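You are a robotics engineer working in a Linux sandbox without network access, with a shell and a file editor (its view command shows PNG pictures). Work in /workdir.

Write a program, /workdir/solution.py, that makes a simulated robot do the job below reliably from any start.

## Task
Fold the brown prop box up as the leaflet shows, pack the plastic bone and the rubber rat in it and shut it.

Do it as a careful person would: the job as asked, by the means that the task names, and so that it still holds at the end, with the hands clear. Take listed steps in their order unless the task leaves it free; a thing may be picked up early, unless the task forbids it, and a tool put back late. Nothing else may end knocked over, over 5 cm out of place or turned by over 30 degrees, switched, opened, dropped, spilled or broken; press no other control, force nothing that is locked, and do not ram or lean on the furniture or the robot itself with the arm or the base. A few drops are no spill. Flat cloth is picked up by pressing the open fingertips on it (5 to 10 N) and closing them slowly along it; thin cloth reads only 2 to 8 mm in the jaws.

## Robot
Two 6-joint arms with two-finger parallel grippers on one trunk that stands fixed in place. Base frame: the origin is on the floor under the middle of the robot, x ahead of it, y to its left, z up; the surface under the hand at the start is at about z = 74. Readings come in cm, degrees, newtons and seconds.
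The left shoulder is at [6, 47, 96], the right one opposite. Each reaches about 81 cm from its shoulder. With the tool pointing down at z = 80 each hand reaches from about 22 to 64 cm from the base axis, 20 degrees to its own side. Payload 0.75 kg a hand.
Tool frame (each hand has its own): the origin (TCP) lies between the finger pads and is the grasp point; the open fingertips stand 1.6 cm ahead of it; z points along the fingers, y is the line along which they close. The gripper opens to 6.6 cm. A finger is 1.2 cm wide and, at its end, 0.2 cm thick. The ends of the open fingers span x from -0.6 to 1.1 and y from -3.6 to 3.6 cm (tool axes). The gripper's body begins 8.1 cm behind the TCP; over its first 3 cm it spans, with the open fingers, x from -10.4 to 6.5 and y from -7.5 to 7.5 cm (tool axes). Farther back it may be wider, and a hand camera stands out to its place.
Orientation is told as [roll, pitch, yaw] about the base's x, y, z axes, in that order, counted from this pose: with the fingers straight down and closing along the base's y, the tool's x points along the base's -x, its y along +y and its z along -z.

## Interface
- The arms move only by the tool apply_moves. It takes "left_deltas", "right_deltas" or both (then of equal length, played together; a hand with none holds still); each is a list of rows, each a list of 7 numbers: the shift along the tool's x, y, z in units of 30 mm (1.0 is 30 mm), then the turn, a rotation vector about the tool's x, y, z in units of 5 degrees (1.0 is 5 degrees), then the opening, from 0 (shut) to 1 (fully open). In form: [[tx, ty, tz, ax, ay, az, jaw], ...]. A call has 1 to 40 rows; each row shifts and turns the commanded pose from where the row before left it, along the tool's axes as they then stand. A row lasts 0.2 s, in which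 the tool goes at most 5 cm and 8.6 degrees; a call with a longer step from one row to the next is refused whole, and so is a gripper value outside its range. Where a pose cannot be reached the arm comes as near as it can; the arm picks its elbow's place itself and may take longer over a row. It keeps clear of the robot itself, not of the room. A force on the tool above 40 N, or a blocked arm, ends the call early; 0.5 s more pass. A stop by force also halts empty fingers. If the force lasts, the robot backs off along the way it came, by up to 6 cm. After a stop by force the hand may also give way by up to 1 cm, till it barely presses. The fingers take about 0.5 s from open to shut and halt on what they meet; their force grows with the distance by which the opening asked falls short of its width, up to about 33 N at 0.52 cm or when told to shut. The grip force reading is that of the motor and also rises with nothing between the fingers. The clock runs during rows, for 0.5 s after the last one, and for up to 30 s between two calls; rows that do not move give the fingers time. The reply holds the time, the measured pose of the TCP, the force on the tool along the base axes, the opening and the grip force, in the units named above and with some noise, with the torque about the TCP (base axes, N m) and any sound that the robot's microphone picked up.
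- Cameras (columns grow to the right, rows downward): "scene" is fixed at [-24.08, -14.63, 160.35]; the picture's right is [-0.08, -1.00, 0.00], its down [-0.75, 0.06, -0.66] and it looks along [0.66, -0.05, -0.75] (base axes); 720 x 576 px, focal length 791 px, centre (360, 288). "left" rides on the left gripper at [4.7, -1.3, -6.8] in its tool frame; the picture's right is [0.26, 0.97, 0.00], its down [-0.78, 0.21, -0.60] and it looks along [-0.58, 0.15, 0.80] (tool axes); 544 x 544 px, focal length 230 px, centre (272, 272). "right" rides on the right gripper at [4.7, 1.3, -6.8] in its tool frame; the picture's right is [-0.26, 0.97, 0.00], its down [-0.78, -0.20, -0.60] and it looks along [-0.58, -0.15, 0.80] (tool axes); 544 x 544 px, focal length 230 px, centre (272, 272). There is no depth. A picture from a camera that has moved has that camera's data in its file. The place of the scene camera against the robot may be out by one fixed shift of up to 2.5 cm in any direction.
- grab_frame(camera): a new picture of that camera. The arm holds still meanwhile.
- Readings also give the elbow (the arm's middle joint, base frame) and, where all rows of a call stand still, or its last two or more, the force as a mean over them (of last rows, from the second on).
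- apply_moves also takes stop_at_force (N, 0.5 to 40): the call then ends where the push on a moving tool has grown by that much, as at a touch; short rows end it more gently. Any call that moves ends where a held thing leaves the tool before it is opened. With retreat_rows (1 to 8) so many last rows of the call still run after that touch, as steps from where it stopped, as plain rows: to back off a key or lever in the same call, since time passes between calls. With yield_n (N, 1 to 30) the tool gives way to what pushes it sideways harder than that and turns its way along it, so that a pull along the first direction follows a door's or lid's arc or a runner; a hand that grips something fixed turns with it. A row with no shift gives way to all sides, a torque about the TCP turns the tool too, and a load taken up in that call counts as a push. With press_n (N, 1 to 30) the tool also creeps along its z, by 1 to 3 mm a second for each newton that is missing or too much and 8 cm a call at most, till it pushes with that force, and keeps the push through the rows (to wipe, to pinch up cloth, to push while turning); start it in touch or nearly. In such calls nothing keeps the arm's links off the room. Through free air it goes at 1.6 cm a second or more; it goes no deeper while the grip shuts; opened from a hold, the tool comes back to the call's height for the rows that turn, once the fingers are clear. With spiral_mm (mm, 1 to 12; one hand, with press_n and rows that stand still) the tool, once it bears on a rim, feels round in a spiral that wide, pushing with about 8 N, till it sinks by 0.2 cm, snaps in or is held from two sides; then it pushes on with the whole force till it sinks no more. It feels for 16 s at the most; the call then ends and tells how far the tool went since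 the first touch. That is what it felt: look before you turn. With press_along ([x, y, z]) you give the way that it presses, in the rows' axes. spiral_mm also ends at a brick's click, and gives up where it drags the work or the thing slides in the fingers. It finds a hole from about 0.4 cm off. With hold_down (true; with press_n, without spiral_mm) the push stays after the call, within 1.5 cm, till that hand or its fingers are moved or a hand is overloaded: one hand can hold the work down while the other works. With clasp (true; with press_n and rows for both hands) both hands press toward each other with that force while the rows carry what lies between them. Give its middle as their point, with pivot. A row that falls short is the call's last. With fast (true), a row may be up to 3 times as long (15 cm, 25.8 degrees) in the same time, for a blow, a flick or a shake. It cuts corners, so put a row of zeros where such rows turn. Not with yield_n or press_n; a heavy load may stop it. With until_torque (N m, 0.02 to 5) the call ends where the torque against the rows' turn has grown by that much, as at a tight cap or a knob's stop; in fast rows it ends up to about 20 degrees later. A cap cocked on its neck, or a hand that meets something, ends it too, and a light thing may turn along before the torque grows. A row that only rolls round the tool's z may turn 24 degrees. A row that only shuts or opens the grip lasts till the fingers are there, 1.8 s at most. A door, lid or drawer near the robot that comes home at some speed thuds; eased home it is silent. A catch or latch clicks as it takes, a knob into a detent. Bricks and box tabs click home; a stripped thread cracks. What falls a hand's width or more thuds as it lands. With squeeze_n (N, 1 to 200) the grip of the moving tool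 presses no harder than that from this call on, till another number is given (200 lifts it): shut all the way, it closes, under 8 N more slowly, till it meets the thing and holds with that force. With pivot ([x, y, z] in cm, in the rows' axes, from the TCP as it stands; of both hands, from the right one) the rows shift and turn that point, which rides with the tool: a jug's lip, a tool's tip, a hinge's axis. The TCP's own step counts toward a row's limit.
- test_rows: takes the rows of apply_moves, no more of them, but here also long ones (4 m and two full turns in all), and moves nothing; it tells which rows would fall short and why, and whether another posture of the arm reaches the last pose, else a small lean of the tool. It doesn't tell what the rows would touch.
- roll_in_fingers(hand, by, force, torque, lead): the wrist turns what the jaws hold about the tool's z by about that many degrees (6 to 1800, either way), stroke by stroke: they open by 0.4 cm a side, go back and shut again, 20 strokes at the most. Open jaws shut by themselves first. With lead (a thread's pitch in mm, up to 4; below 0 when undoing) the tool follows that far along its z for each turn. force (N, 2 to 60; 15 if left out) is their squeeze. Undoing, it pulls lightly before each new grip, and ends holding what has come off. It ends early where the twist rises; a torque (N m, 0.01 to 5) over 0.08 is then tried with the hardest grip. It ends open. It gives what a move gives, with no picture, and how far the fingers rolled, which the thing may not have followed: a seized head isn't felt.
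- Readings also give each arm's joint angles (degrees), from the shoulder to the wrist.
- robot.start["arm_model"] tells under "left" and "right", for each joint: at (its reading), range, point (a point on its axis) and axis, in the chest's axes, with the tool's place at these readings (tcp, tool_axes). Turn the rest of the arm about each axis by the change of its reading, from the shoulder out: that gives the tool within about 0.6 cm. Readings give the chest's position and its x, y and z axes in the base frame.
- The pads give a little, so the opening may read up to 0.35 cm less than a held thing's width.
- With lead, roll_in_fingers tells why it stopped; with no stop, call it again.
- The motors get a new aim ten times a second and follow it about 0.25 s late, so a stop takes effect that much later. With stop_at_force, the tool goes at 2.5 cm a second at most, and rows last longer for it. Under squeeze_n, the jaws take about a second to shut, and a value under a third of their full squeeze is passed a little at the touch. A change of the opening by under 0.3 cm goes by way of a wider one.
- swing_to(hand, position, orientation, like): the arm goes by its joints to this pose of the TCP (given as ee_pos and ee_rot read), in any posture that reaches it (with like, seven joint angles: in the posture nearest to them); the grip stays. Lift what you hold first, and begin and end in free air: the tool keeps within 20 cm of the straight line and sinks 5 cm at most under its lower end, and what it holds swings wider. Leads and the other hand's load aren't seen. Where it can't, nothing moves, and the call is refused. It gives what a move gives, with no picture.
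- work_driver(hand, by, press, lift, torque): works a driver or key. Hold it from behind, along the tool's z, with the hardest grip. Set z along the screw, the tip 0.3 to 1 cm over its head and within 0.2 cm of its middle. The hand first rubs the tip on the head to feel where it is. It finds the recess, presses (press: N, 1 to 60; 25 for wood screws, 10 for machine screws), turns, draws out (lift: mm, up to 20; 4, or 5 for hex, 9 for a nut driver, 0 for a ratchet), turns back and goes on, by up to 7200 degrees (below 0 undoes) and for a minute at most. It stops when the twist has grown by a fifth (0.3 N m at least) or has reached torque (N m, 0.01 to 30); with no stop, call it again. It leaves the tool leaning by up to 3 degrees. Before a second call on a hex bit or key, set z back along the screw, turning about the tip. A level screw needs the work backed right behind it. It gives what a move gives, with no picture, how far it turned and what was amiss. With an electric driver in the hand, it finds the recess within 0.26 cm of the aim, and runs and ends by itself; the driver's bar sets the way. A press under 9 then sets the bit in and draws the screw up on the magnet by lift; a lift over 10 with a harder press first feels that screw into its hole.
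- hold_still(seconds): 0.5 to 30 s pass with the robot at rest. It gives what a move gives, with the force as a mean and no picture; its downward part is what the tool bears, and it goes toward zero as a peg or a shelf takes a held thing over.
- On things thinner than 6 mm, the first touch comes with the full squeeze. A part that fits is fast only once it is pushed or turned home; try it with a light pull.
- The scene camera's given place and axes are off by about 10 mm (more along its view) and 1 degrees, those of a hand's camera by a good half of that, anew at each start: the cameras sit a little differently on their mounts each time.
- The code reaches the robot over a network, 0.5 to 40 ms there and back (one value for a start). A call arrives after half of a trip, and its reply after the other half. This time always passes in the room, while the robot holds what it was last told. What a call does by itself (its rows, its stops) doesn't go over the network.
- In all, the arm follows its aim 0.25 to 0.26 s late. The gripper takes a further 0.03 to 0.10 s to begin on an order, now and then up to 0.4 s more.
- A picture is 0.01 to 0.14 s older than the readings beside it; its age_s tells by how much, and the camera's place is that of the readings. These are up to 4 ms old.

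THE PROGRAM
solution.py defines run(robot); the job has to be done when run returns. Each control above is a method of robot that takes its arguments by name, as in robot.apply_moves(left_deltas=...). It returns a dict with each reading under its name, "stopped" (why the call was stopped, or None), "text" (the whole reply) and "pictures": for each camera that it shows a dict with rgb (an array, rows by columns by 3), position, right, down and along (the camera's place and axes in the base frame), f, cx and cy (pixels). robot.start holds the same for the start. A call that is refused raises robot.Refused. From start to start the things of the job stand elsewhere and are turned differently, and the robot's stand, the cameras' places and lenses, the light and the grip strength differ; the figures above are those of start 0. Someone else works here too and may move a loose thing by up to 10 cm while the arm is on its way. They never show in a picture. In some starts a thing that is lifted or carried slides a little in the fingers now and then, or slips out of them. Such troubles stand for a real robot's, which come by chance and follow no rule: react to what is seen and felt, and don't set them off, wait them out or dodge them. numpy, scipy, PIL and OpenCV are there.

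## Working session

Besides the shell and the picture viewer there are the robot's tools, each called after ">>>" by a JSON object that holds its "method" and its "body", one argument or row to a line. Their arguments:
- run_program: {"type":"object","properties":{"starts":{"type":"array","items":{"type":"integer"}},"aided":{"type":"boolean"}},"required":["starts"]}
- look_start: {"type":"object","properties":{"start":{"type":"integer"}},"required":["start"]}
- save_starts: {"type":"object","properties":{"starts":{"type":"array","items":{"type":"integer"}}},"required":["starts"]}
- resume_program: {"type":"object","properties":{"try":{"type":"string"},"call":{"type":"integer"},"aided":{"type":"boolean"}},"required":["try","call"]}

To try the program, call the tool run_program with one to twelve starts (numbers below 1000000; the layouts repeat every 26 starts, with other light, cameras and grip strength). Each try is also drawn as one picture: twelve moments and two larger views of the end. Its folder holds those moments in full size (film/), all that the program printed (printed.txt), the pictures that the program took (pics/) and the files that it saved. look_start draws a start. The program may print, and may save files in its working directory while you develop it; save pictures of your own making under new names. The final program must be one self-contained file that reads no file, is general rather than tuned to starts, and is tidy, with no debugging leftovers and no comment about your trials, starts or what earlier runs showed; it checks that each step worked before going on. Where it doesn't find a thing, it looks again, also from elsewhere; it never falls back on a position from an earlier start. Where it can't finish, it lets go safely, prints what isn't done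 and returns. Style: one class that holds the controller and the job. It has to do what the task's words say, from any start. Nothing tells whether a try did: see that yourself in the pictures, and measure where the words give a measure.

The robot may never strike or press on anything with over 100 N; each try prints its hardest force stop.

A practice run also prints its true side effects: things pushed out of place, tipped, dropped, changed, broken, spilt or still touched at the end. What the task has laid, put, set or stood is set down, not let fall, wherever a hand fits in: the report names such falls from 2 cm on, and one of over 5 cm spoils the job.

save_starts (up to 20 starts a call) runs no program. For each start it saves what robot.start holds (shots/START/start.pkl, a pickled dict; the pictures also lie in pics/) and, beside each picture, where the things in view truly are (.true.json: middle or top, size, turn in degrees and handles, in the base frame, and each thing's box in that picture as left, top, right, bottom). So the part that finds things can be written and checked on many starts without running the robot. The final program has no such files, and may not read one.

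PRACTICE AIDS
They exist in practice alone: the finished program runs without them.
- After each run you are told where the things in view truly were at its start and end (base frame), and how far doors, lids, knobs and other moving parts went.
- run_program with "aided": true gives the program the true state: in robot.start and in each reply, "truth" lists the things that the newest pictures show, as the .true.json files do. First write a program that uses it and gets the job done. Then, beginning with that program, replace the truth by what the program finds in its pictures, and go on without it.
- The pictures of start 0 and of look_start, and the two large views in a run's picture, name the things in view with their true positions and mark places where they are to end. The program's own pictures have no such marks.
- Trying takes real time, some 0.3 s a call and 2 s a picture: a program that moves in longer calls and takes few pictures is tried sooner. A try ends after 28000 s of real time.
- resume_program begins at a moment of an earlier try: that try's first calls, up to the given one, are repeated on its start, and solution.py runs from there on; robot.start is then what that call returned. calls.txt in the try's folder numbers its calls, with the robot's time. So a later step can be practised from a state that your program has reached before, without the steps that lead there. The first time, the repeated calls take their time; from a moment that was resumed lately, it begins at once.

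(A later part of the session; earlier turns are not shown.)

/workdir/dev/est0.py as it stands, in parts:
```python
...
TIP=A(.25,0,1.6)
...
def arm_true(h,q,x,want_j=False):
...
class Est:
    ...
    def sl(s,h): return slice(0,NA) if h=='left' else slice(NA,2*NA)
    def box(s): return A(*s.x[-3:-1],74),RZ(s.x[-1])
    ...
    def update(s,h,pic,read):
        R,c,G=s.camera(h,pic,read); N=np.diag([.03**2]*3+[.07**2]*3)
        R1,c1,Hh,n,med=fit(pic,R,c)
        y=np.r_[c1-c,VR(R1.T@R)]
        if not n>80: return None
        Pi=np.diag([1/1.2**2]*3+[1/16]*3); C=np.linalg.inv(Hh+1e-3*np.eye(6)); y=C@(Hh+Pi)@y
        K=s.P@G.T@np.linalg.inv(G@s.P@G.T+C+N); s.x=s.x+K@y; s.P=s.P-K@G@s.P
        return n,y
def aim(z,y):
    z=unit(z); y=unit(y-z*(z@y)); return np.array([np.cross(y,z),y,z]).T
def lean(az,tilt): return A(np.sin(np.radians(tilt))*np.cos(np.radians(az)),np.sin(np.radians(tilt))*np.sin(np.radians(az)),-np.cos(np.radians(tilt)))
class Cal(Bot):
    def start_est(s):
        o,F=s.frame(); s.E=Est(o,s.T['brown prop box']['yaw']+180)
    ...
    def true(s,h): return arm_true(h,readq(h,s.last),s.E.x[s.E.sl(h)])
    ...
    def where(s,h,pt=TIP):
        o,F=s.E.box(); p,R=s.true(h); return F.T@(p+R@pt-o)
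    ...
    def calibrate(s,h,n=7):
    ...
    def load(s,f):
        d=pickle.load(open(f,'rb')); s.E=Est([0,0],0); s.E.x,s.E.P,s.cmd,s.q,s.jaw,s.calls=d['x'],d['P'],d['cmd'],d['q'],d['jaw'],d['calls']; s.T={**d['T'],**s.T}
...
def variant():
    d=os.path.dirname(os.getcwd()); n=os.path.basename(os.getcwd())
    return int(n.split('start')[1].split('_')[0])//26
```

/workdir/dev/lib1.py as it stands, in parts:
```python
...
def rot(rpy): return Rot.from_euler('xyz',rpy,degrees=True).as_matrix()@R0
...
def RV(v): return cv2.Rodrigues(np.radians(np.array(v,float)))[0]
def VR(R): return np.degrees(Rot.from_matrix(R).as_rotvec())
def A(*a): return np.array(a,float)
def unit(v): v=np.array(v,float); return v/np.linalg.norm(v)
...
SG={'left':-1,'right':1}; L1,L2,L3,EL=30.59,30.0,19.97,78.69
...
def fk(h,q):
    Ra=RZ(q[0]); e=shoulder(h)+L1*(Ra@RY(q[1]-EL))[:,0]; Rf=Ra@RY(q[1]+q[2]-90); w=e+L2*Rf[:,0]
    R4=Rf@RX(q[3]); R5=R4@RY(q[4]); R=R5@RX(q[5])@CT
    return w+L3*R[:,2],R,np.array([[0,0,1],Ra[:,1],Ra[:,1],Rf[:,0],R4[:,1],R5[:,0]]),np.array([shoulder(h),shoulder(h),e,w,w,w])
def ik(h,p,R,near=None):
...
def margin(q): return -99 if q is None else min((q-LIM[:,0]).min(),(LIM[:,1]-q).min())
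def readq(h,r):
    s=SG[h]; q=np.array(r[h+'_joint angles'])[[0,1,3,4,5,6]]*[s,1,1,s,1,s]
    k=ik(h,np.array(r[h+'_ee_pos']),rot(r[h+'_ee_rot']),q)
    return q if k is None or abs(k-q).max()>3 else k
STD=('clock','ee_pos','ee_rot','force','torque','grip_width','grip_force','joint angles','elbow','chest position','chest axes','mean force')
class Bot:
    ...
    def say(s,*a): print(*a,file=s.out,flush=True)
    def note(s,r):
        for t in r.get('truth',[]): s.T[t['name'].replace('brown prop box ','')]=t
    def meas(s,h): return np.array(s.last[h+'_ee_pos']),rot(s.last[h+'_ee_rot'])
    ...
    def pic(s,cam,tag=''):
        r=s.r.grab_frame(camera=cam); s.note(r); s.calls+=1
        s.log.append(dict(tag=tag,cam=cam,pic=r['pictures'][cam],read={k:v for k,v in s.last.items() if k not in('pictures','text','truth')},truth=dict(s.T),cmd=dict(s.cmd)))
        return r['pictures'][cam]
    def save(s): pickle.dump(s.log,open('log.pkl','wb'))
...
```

```bash
cd /workdir; cat > t7.py <<'EOF'
exec(open('dev/lib1.py').read())
import cv2
fig=np.full((3*2*150,6*260,3),255,np.uint8)
for si,s in enumerate((25,51,1)):
  rec=pickle.load(open(f'runs/009_start{s}/rec.pkl','rb'))
  for hi,h in enumerate(SG):
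    R=[r for r in rec if r['h']==h]
    qc=np.array([r['qc'] for r in R]); qm=np.array([r['qm'] for r in R]); e=qm-qc
    d=np.diff(qm,axis=0,prepend=qm[:1])
    def tau(q):
        p,Rr,ax,pt=fk(h,q); n=np.cross; up=unit(pt[2]-pt[1])
        ms=[(0.8,pt[1]+up*21,1),(0.32,(pt[2]+pt[3])/2,2),(0.41,pt[3]-ax[3]*4,3),(0.72,p-Rr[:,2]*11.5,5)]
        return A(*[sum(m*.0981*ax[j]@n(c-pt[j],[0,0,-1]) for m,c,k in ms if k>=j) for j in range(6)])
    T=np.array([tau(q) for q in qm])
    print(s,h)
    for j in range(6):
        ok=abs(d[:,j])>.3; sg=np.sign(d[ok,j])
        X=np.c_[np.ones(ok.sum()),sg,T[ok,j]-T[:,j].mean(),sg*(T[ok,j]-T[:,j].mean())]
        if j in(0,5): X=X[:,:2]
        c=np.linalg.lstsq(X,e[ok,j],rcond=None)[0]; print('  j',j,'tau',round(T[:,j].mean(),1),np.round(c,3),'res',round(np.std(e[ok,j]-X@c),3))
        y0=(si*2+hi)*150+75; x0=j*260+130
        cv2.line(fig,(x0-120,y0),(x0+120,y0),(200,200,200)); cv2.line(fig,(x0,y0-70),(x0,y0+70),(200,200,200))
        for a,b_ in zip(d[:,j],e[:,j]): cv2.circle(fig,(int(x0+np.clip(a,-4,4)*30),int(y0-b_*35)),2,(0,0,255),-1)
    k=[i for i,r in enumerate(R) if r['n']==0]; print('  hold creep',[ (qm[i]-qm[i-1]).round(2) for i in k])
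cv2.imwrite('v/a.png',fig)
EOF
python3 t7.py
```

```text
25 left
  j 0 tau 0.0 [ 0.03 -0.15] res 0.119
  j 1 tau 7.0 [ 0.53 -1.19  0.25 -0.08] res 0.141
  j 2 tau 3.3 [-0.21 -0.31  0.16 -0.15] res 0.282
  j 3 tau 0.0 [-0.11 -0.2  -3.69  0.24] res 0.222
  j 4 tau 0.1 [ 0.27 -0.31 -0.6   0.44] res 0.226
  j 5 tau 0.0 [ 0.04 -0.24] res 0.292
  hold creep [array([-0.02, -0.09,  0.19, -0.07,  0.17,  0.02]), array([-0.07,  0.05,  0.22,  0.07, -0.26, -0.14]), array([-0.01, -0.28, -0.03, -0.09, -0.26, -0.07])]
25 right
  j 0 tau 0.0 [ 0.13 -0.2 ] res 0.136
  j 1 tau 6.0 [ 0.19 -1.05  0.24 -0.09] res 0.177
  j 2 tau 3.1 [ 0.25 -0.37  0.7  -0.06] res 0.219
  j 3 tau -0.0 [ 0.32 -0.16 -1.69  2.28] res 0.24
  j 4 tau 0.1 [-0.04 -0.28  0.25 -0.21] res 0.245
  j 5 tau -0.0 [-0.08 -0.16] res 0.255
  hold creep [array([-0.02, -0.  ,  0.08, -0.08,  0.14,  0.04]), array([ 0.06,  0.09,  0.13, -0.12, -0.11,  0.24]), array([-0.09, -0.14, -0.14,  0.04, -0.11, -0.12])]
51 left
  j 0 tau 0.0 [-0.03 -0.16] res 0.089
  j 1 tau 7.0 [ 0.44 -1.22  0.17 -0.16] res 0.114
  j 2 tau 3.3 [ 0.   -0.44  0.05  0.02] res 0.196
  j 3 tau 0.0 [ 0.11 -0.12 -3.43 -0.74] res 0.245
  j 4 tau 0.1 [ 0.1  -0.33 -0.44  0.66] res 0.202
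  j 5 tau -0.0 [-0.09 -0.21] res 0.275
  hold creep [array([-0.05, -0.07,  0.17, -0.03,  0.04, -0.03]), array([ 0.01,  0.14,  0.19, -0.52, -0.34,  0.29]), array([-0.1 , -0.05, -0.19,  0.14, -0.02, -0.26])]
51 right
  j 0 tau 0.0 [ 0.04 -0.15] res 0.09
  j 1 tau 6.0 [ 0.28 -1.07  0.17 -0.1 ] res 0.084
  j 2 tau 3.1 [ 0.13 -0.46  0.36 -0.06] res 0.174
  j 3 tau -0.0 [ 0.24 -0.2   1.7   1.97] res 0.218
  j 4 tau 0.1 [ 0.04 -0.36 -0.18 -0.09] res 0.181
  j 5 tau 0.0 [-0.08 -0.18] res 0.228
  hold creep [array([-0.07, -0.11,  0.34, -0.  , -0.09, -0.05]), array([-0.06,  0.15,  0.15, -0.04, -0.08, -0.02]), array([-0.12, -0.11, -0.2 ,  0.05, -0.09, -0.15])]
1 left
  j 0 tau 0.0 [-0.07 -0.16] res 0.138
  j 1 tau 7.0 [ 0.6  -1.21  0.11  0.01] res 0.147
  j 2 tau 3.3 [-0.2  -0.41 -0.03  0.  ] res 0.204
  j 3 tau -0.0 [ 0.54 -0.15 -3.   -0.72] res 0.27
  j 4 tau 0.1 [ 0.23 -0.24  0.79  0.27] res 0.218
  j 5 tau -0.0 [-0.45 -0.23] res 0.302
  hold creep [array([-0.04, -0.05,  0.27, -0.06,  0.05,  0.  ]), array([-0.02,  0.05,  0.2 , -0.06, -0.16, -0.  ]), array([-0.05, -0.14, -0.16, -0.07, -0.06,  0.04])]
1 right
  j 0 tau 0.0 [-0.01 -0.2 ] res 0.132
  j 1 tau 6.0 [ 0.28 -1.13  0.25 -0.06] res 0.143
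  j 2 tau 3.1 [ 0.17 -0.41  0.12 -0.03] res 0.24
  j 3 tau -0.0 [ 0.55 -0.13  3.19  0.56] res 0.275
  j 4 tau 0.1 [-0.08 -0.26  0.39  0.23] res 0.195
  j 5 tau 0.0 [-0.23 -0.13] res 0.339
  hold creep [array([-0.02, -0.07,  0.22, -0.08,  0.06,  0.05]), array([-0.01,  0.06,  0.13, -0.08, -0.06, -0.05]), array([-0.13, -0.28, -0.13,  0.06, -0.28, -0.17])]
```

View /workdir/v/a.png

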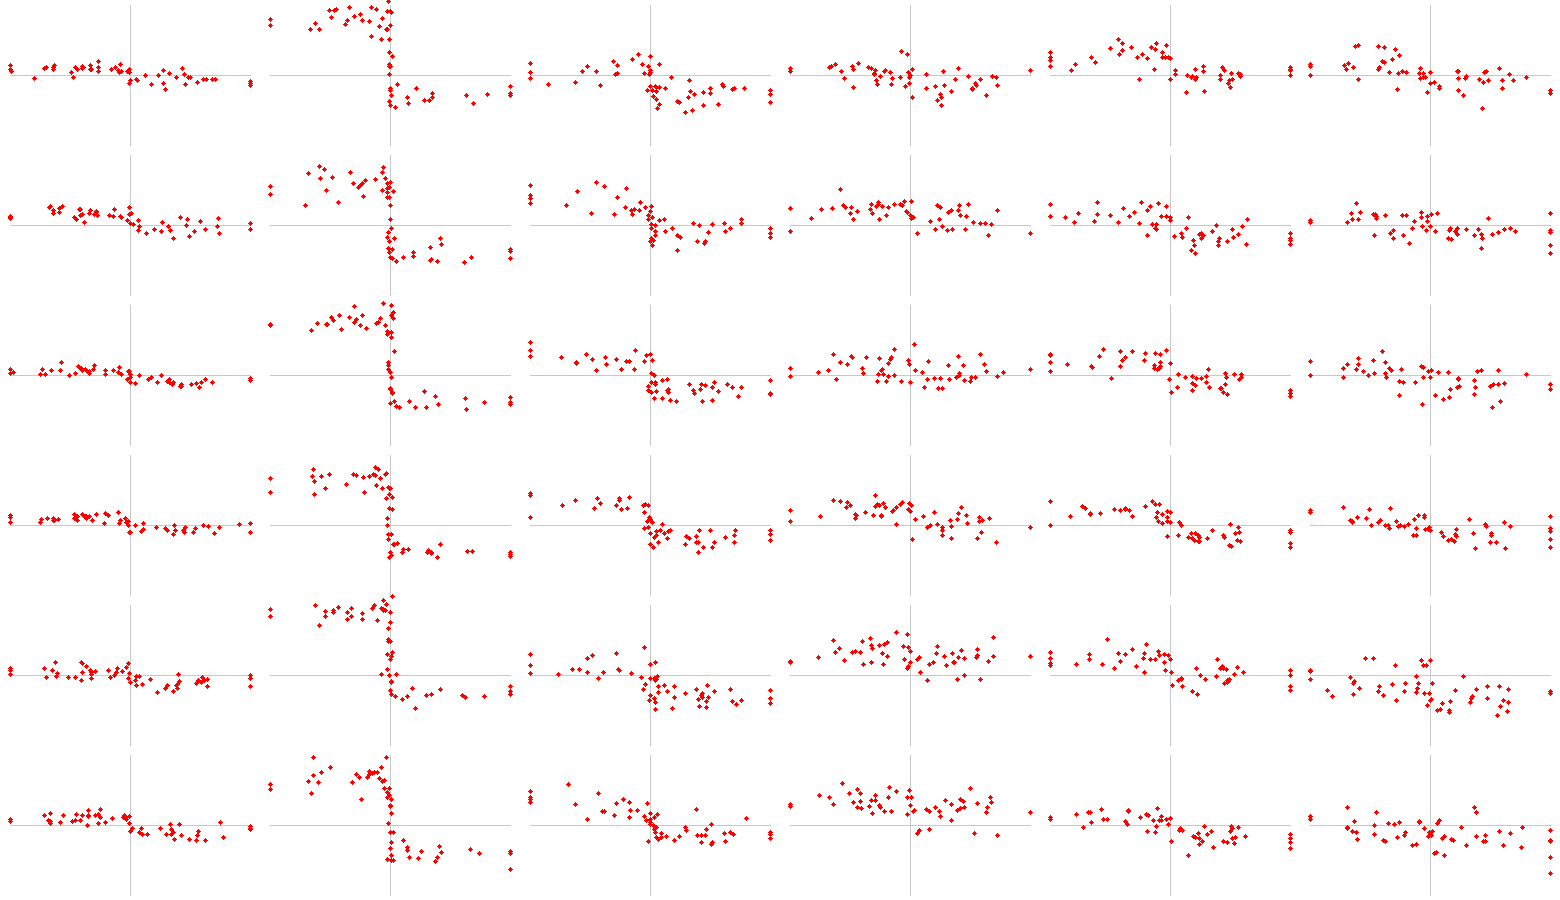

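```bash
cd /workdir; cat > t8.py <<'EOF'
exec(open('dev/lib1.py').read())
for si,s in enumerate((25,51,1)):
  rec=pickle.load(open(f'runs/009_start{s}/rec.pkl','rb'))
  for hi,h in enumerate(SG):
    R=[r for r in rec if r['h']==h]
    e=np.array([r['qm']-r['qc'] for r in R]); T=[]
    for r in R:
        p,Rr,ax,pt=fk(h,r['qm']); T.append(np.cross(ax,(p-pt)/100)@r['F']+ax@r['T'])
    T=np.array(T); d=np.diff([r['qm'] for r in R],axis=0,prepend=[R[0]['qm']])
    out=[]
    for j in range(6):
        ok=abs(d[:,j])>.3; sg=np.sign(d[ok,j]); 
        a=np.polyfit(sg,T[ok,j],1); b=np.polyfit(sg,e[ok,j],1); out.append(f"{a[0]:.2f}Nm({a[1]:.2f}±{np.std(T[ok,j]-np.polyval(a,sg)):.2f}) k={a[0]/b[0]:.2f}")
    print(s,h,' | '.join(out))
EOF
python3 t8.py
```

```text
25 left -0.20Nm(0.06±0.25) k=1.31 | -1.22Nm(0.91±1.71) k=1.10 | -3.63Nm(0.36±1.53) k=11.45 | -0.06Nm(0.02±0.14) k=0.36 | 0.48Nm(-0.49±2.16) k=-1.69 | -0.02Nm(0.00±0.06) k=0.07
25 right -0.24Nm(0.07±0.24) k=1.18 | -1.21Nm(0.47±1.81) k=1.21 | -3.94Nm(0.15±1.24) k=9.22 | -0.06Nm(0.02±0.12) k=0.44 | 0.03Nm(-0.58±2.10) k=-0.11 | -0.03Nm(-0.00±0.06) k=0.19
51 left -0.28Nm(-0.02±0.29) k=1.81 | -1.09Nm(0.61±1.64) k=0.95 | -3.63Nm(0.14±1.52) k=8.26 | -0.05Nm(0.00±0.13) k=0.55 | 0.56Nm(-0.69±1.94) k=-1.81 | -0.04Nm(0.00±0.07) k=0.17
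51 right -0.26Nm(0.05±0.21) k=1.72 | -1.16Nm(0.48±1.76) k=1.12 | -4.01Nm(0.24±1.29) k=8.03 | -0.08Nm(0.02±0.14) k=0.37 | -0.08Nm(-0.39±2.10) k=0.22 | -0.03Nm(0.00±0.06) k=0.16
1 left -0.21Nm(-0.01±0.26) k=1.32 | -1.15Nm(0.56±1.63) k=0.98 | -3.31Nm(0.00±1.65) k=7.99 | -0.10Nm(-0.00±0.11) k=0.74 | 0.45Nm(-0.56±2.01) k=-1.65 | -0.02Nm(-0.01±0.07) k=0.09
1 right -0.31Nm(-0.02±0.31) k=1.56 | -1.30Nm(0.49±1.48) k=1.21 | -3.23Nm(0.09±1.24) k=7.82 | -0.07Nm(0.01±0.14) k=0.47 | 0.06Nm(-0.50±1.89) k=-0.22 | -0.02Nm(0.01±0.05) k=0.17
```

```bash
cd /workdir; cat > t8.py <<'EOF'
exec(open('dev/lib1.py').read())
for si,s in enumerate((25,51,1)):
  rec=pickle.load(open(f'runs/009_start{s}/rec.pkl','rb'))
  for hi,h in enumerate(SG):
    R=[r for r in rec if r['h']==h]
    e=np.array([r['qm']-r['qc'] for r in R]); T=[]
    for r in R:
        p,Rr,ax,pt=fk(h,r['qm']); T.append(np.r_[(np.cross(ax,(pt[3]-pt)/100)@r['F'])[:3],(ax@r['T'])[3:]])
    T=np.array(T); d=np.diff([r['qm'] for r in R],axis=0,prepend=[R[0]['qm']])
    out=[]
    for j in range(6):
        ok=abs(d[:,j])>.3; sg=np.sign(d[ok,j]); 
        a=np.polyfit(sg,T[ok,j],1); b=np.polyfit(sg,e[ok,j],1); out.append(f"{a[0]:.2f}Nm({a[1]:.2f}±{np.std(T[ok,j]-np.polyval(a,sg)):.2f}) k={a[0]/b[0]:.2f}")
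    print(s,h,' | '.join(out))
EOF
python3 t8.py
```

```text
25 left -0.21Nm(0.05±0.24) k=1.40 | -2.82Nm(0.82±0.38) k=2.55 | -1.83Nm(0.42±0.56) k=5.77 | -0.08Nm(0.00±0.05) k=0.45 | -0.37Nm(0.01±0.07) k=1.31 | -0.02Nm(0.00±0.06) k=0.07
25 right -0.23Nm(0.07±0.20) k=1.15 | -2.42Nm(0.71±0.39) k=2.42 | -2.05Nm(0.34±0.44) k=4.81 | -0.09Nm(-0.00±0.04) k=0.60 | -0.39Nm(0.02±0.06) k=1.37 | -0.03Nm(-0.00±0.06) k=0.19
51 left -0.26Nm(-0.03±0.26) k=1.67 | -2.74Nm(0.84±0.40) k=2.38 | -1.87Nm(0.32±0.44) k=4.25 | -0.07Nm(0.01±0.06) k=0.77 | -0.38Nm(0.02±0.08) k=1.21 | -0.04Nm(0.00±0.07) k=0.17
51 right -0.26Nm(0.04±0.17) k=1.67 | -2.49Nm(0.72±0.44) k=2.39 | -2.02Nm(0.38±0.48) k=4.04 | -0.09Nm(-0.00±0.04) k=0.43 | -0.40Nm(0.02±0.05) k=1.12 | -0.03Nm(0.00±0.06) k=0.16
1 left -0.18Nm(-0.01±0.24) k=1.14 | -2.81Nm(0.88±0.37) k=2.41 | -1.70Nm(0.27±0.53) k=4.09 | -0.10Nm(0.00±0.04) k=0.76 | -0.34Nm(0.00±0.09) k=1.23 | -0.02Nm(-0.01±0.07) k=0.09
1 right -0.29Nm(-0.02±0.26) k=1.43 | -2.54Nm(0.71±0.45) k=2.36 | -1.64Nm(0.30±0.43) k=3.96 | -0.07Nm(0.01±0.04) k=0.49 | -0.30Nm(-0.02±0.09) k=1.14 | -0.02Nm(0.01±0.05) k=0.17
```

```bash
cd /workdir; cat > dev/lib2.py <<'EOF'
KJ=A(1.4,2.4,4.4,.6,1.2,.17); FR=A(.15,1.14,.4,.15,.28,.17)
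def grav(h,q):
    p,R,ax,pt=fk(h,q); up=unit(pt[2]-pt[1]); n=np.cross
    return sum(m*.0981*ax[1]@n(c-pt[1],[0,0,-1]) for m,c in [(0.8,pt[1]+up*21),(0.32,(pt[2]+pt[3])/2),(0.41,pt[3]-ax[3]*4),(0.72,p-R[:,2]*11.5)])
class Way:
    def __init__(s,p,R=None,F=(0,0,0),jaw=None,pt=None,n=None): s.p,s.R,s.F,s.jaw,s.pt,s.n=A(*p),R,A(*F),jaw,pt,n
class Ctl(Cal):
    def __init__(s,robot):
        super().__init__(robot)
        s.sg={h:np.zeros(6) for h in SG}; s.F={h:np.zeros(3) for h in SG}; s.pt={h:TIP for h in SG}
    def aimed(s,h,q,sg,F):
        p,R,ax,pt=fk(h,q); g=grav(h,q)-6.5
        fr=FR+[0,.1*g,0,0,0,0]
        return q+sg*fr-[0,.39+.22*g,.05,0,0,0]+np.cross(ax,(p+R@s.pt[h]-pt)/100)@F/KJ
    def row(s,h,q,sg,F,jaw):
        p,R=fk(h,s.aimed(h,q,sg,F))[:2]; p0,Ra=s.cmd[h]; d=Ra.T@(p-p0); w=VR(Ra.T@R)
        k=min(1,4.8/max(np.linalg.norm(d),1e-9),8.4/max(np.linalg.norm(w),1e-9)); d,w=d*k,w*k
        s.cmd[h]=(p0+Ra@d,Ra@RV(w))
        return [float(x) for x in (*d/3,*w/5,jaw)]
    def play(s,seq,learn=.5,tag='',pre=True,**kw):
        """seq: hand -> list of (q,F,jaw), equal lengths"""
        rows={h:[] for h in seq}
        for i in range(len(next(iter(seq.values())))):
            new={h:np.clip(s.sg[h]+(seq[h][i][0]-s.q[h])/.03,-1,1) for h in seq}
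            if pre and any((abs(new[h]-s.sg[h])*FR).max()>.6 for h in seq):
                for h in seq: rows[h].append(s.row(h,s.q[h],new[h],s.F[h],s.jaw[h]))
            for h in seq:
                s.q[h],s.F[h],s.jaw[h]=seq[h][i]; s.sg[h]=new[h]
                rows[h].append(s.row(h,s.q[h],s.sg[h],s.F[h],s.jaw[h]))
        for h in seq: rows[h].append(s.row(h,s.q[h],s.sg[h],s.F[h],s.jaw[h]))
        for i in range(0,len(rows[h]),40):
            r=s.r.apply_moves(**{h+'_deltas':rows[h][i:i+40] for h in seq},**kw); s.last=r; s.note(r); s.calls+=1
            if r['stopped']: break
        extra=[l for l in r['text'].split('\n') if l.split(':')[0].replace('left_','').replace('right_','') not in STD and 'allow a turn' not in l]
        out=''
        for h in seq:
            p,R=s.meas(h); pd,Rd=fk(h,s.q[h])[:2]; o,F=s.E.box()
            e=p+R@s.pt[h]-pd-Rd@s.pt[h]
            out+=f" {h[0]} at {s.where(h,s.pt[h])} err {F.T@e} F {np.round(F.T@r[h+'_force']).astype(int)} w{r[h+'_grip_width']:.1f}"
            if r['stopped'] or 'out of reach' in r['text']:
                s.cmd[h]=(p,R); s.q[h]=readq(h,r); s.F[h]=np.zeros(3); s.sg[h]=np.zeros(6)
            elif learn and not s.F[h].any():
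                s.cmd[h]=(s.cmd[h][0]+learn*(p-pd),RV(learn*VR(R@Rd.T))@s.cmd[h][1])
        s.say(f"#{s.calls} {r['clock']:.0f}s {tag}{out} |",s.angles(),extra or '')
        return r
    def solve(s,h,pb,Rb,pt,near):
        o,F=s.E.box(); R=F@Rb; p=o+F@A(*pb)-R@pt; x=s.E.x[s.E.sl(h)]; pm,Rm=p,R; q=near
        for i in range(3):
            q=ik(h,pm,Rm,near)
            if margin(q)<2: s.save(); raise RuntimeError(f'no reach {h} {pb} {q}')
            if i==2: return q
            pt_,Rt=arm_true(h,q,x); pm=pm+p-pt_; Rm=R@Rt.T@Rm
    def planned(s,h):
        o,F=s.E.box(); p,R=arm_true(h,s.q[h],s.E.x[s.E.sl(h)]); return F.T@(p+R@s.pt[h]-o),F.T@R
    def mv(s,step=2,turn=5,**kw):
        plans={h:kw.pop(h) for h in SG if h in kw}; plans={h:(v if isinstance(v,list) else [v]) for h,v in plans.items()}
        seq={h:[] for h in plans}; Fb=s.E.box()[1]; cur={}
        for h in plans:
            if plans[h][0].pt is not None: s.pt[h]=plans[h][0].pt
            cur[h]=(*s.planned(h),s.F[h],s.jaw[h],s.q[h])
        for ws in zip(*plans.values()):
            n=1
            for h,w in zip(plans,ws):
                if w.R is None: w.R=cur[h][1]
                if w.jaw is None: w.jaw=cur[h][3]
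                n=max(n,w.n or 1,np.linalg.norm(w.p-cur[h][0])/step,np.linalg.norm(VR(w.R@cur[h][1].T))/turn,np.linalg.norm(Fb@w.F-cur[h][2])/4)
            n=int(np.ceil(n-1e-3))
            for h,w in zip(plans,ws):
                p,R,F,j,q=cur[h]; rv=VR(w.R@R.T)
                for t in np.arange(1,n+1)/n:
                    q=s.solve(h,p+(w.p-p)*t,RV(rv*t)@R,s.pt[h],q); seq[h].append((q,F+(Fb@w.F-F)*t,j+(w.jaw-j)*t))
                cur[h]=(w.p,w.R,Fb@w.F,w.jaw,q)
        return s.play(seq,**kw)
    def swing(s,jaw=None,**kw):
        qs={h:kw.pop(h) for h in SG if h in kw}
        for h,w in qs.items():
            if isinstance(w,Way):
                if w.pt is not None: s.pt[h]=w.pt
                if w.jaw is not None: s.jaw[h]=w.jaw
                qs[h]=s.solve(h,w.p,w.R,s.pt[h],None)
        n=int(max(max(abs(q-s.q[h]).max()/6,np.linalg.norm(fk(h,q)[0]-fk(h,s.q[h])[0])/3.5,np.linalg.norm(VR(fk(h,q)[1].T@fk(h,s.q[h])[1]))/6.5) for h,q in qs.items()))+1
        return s.play({h:[(s.q[h]+(q-s.q[h])*t,np.zeros(3),s.jaw[h] if jaw is None else jaw) for t in np.arange(1,n+1)/n] for h,q in qs.items()},pre=False,**kw)
    def travel(s,h,p,R,jaw=None): return s.swing(jaw=jaw,**{h:ik(h,p,R)})
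    def angles(s):
        b=s.T['brown prop box']; o,F=s.E.box()
        return ' '.join(f"{''.join(w[0] for w in n.split())}={t['now']:.0f}" for n,t in s.T.items() if 'now' in t and abs(t['now'])>.5)+f" box {(F.T@(A(*b['centre'])-o)).round(1)} {(b['yaw']-s.E.x[-1])%360-180:.0f}"+(f" t{b['tilt']}" if b['tilt'] else '')
    def sync(s):
        t=s.T['brown prop box']; s.E.x[-3:-1]=t['centre'][:2]
    def store(s): pickle.dump({k:getattr(s,k) for k in 'E cmd q jaw T calls sg F pt'.split()}|dict(E=(s.E.x,s.E.P)),open(f'state{s.calls}.pkl','wb'))
    def load(s,f):
        d=pickle.load(open(f,'rb')); T={**d['T'],**s.T}; E=Est([0,0],0); E.x,E.P=d['E']; s.__dict__.update(d); s.E=E; s.T=T
PARK={'left':A(28,34,102),'right':A(28,-42,102)}
def begin(robot,n=5):
    b=Ctl(robot); b.start_est()
    for h,oth in (('left','right'),('right','left')):
        b.travel(oth,PARK[oth],rot([0,0,0])); b.calibrate(h,n)
    b.travel('right',PARK['right'],rot([0,0,0])); b.pic('scene'); b.store()
    return b
EOF
cat > mk.sh <<'EOF'
#!/bin/sh
cat dev/lib1.py dev/model.py dev/fit0.py dev/est0.py dev/lib2.py "$@" | grep -v '^from model' > solution.py
EOF
cat > dev/e7.py <<'EOF'
def run(robot):
    b=begin(robot); v=variant()
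    Rh=aim(lean(-80,32),A(-1,0,0))
    b.swing(left=Way((1,4,6),Rh,jaw=0))
    b.mv(left=Way((1,4,1.5))); b.mv(left=Way((1,4,.6),F=(0,0,-16)),step=.5)
    b.sync()
    jaw,tilt,N=[(0,20,5),(0,20,10),(.5,22,5),(.5,22,10),(.5,5,10),(0,0,10)][v]
    pt=A(.25,3.3*jaw if jaw else -.2,1.6)
    Rr=aim(lean(0,tilt),A(-1,0,0))
    b.swing(right=Way((-14,-4,6),Rr,jaw=jaw,pt=pt))
    b.mv(right=Way((-14,-4,1))); b.mv(right=Way((-14,-4,.1),F=(0,0,-1.5)),step=.5)
    b.pic('right')
    b.mv(right=Way((-13.05,-4,.1),F=(0,0,-1)),step=.5)
    b.mv(right=Way((-13.05,-4,.1),F=(N/2,0,-1)))
    b.mv(right=Way((-13.05,-4,.1),F=(N,0,-1)))
    b.pic('right')
    P=lambda a,r:(-8.15-r*np.cos(np.radians(a)),-4,.1+r*np.sin(np.radians(a)))
    for a in (2,4,6,9,12,16,20): b.mv(right=Way(P(a,4.9),F=(N,0,0)))
    b.pic('right')
    b.mv(right=Way(P(25,4.9),F=(N/2,0,0)))
    b.mv(right=Way(P(30,4.6),F=(1,0,0)))
    b.pic('right')
    for a in (45,60,90,110):
        b.mv(right=[Way(P(a-15,4.2)),Way(P(a,4.2))],step=1,learn=0); b.mv(right=[Way(P(a-20,4.2)),Way(P(a-40,4.2))],step=1,learn=0)
    b.last=robot.hold_still(seconds=10); b.note(b.last); b.say(b.angles())
    b.pic('right'); b.pic('scene')
    b.save()
EOF
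./mk.sh dev/e7.py
cat > fake.py <<'EOF'
import sys,pickle,os,json,numpy as np
src=open('/workdir/solution.py').read(); S=int(sys.argv[1])
os.makedirs(f'/tmp/fk_start{S}',exist_ok=True); os.chdir(f'/tmp/fk_start{S}')
g={}; exec(compile(src,'solution.py','exec'),g)
class R:
    class Refused(Exception): pass
    def __init__(s):
        s.start=pickle.load(open(f'/workdir/shots/{S%26}/start.pkl','rb')); s.st=dict(s.start)
        tr=json.load(open(f'/workdir/shots/{S%26}/pics/000_scene.true.json')); s.start['truth']=tr if isinstance(tr,list) else tr['things']
        s.P={h:(np.array(s.start[h+'_ee_pos']),g['rot'](s.start[h+'_ee_rot'])) for h in('left','right')}; s.q={h:g['readq'](h,s.start) for h in s.P}
        s.st.update(stopped=None,text='clock: 0'); s.n=0
    def apply_moves(s,**k):
        s.st=dict(s.st); s.n+=1
        for h in s.P:
            for r in k.get(h+'_deltas',[]):
                r=np.array(r); assert np.linalg.norm(r[:3])*3<=5 and np.linalg.norm(r[3:6])*5<=8.6 and 0<=r[6]<=1,r
                p,Rr=s.P[h]; s.P[h]=(p+Rr@r[:3]*3,Rr@g['RV'](r[3:6]*5)); s.q[h]=g['ik'](h,*s.P[h],s.q[h]); s.st[h+'_grip_width']=r[6]*6.59
                if g['margin'](s.q[h])<0: print('OUT',h,s.n,s.P[h][0],s.q[h])
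            s.st[h+'_ee_pos']=list(s.P[h][0]); s.st[h+'_ee_rot']=list(g['rpy'](s.P[h][1])); q=s.q[h]*[g['SG'][h],1,1,g['SG'][h],1,g['SG'][h]]; s.st[h+'_joint angles']=[q[0],q[1],0,*q[2:]]
        s.st['clock']+=.5+.2*max(len(k.get(h+'_deltas',[])) for h in s.P)
        return s.st
    def hold_still(s,seconds): return s.st
    def grab_frame(s,camera): return s.start
g['Est'].update=lambda *a:None
g['run'](R()); print(''.join(open('log.txt').readlines()[-int(sys.argv[2]):]))
EOF
ls shots/25/pics; python3 fake.py 25 3
```

```text
000_left.json
000_left.png
000_left.true.json
000_right.json
000_right.png
000_right.true.json
000_scene.json
000_scene.png
000_scene.true.json
#53 78s  r at [-6.48 -3.93  4.11] err [0.23 0.07 0.07] F [ 0  0 -1] w0.0 |  box [0.  0.  0.1] 0 
#54 80s  r at [-9.41 -3.57  5.65] err [0.18 0.43 1.61] F [ 0  0 -1] w0.0 |  box [0.  0.  0.1] 0 
 box [0.  0.  0.1] 0
```

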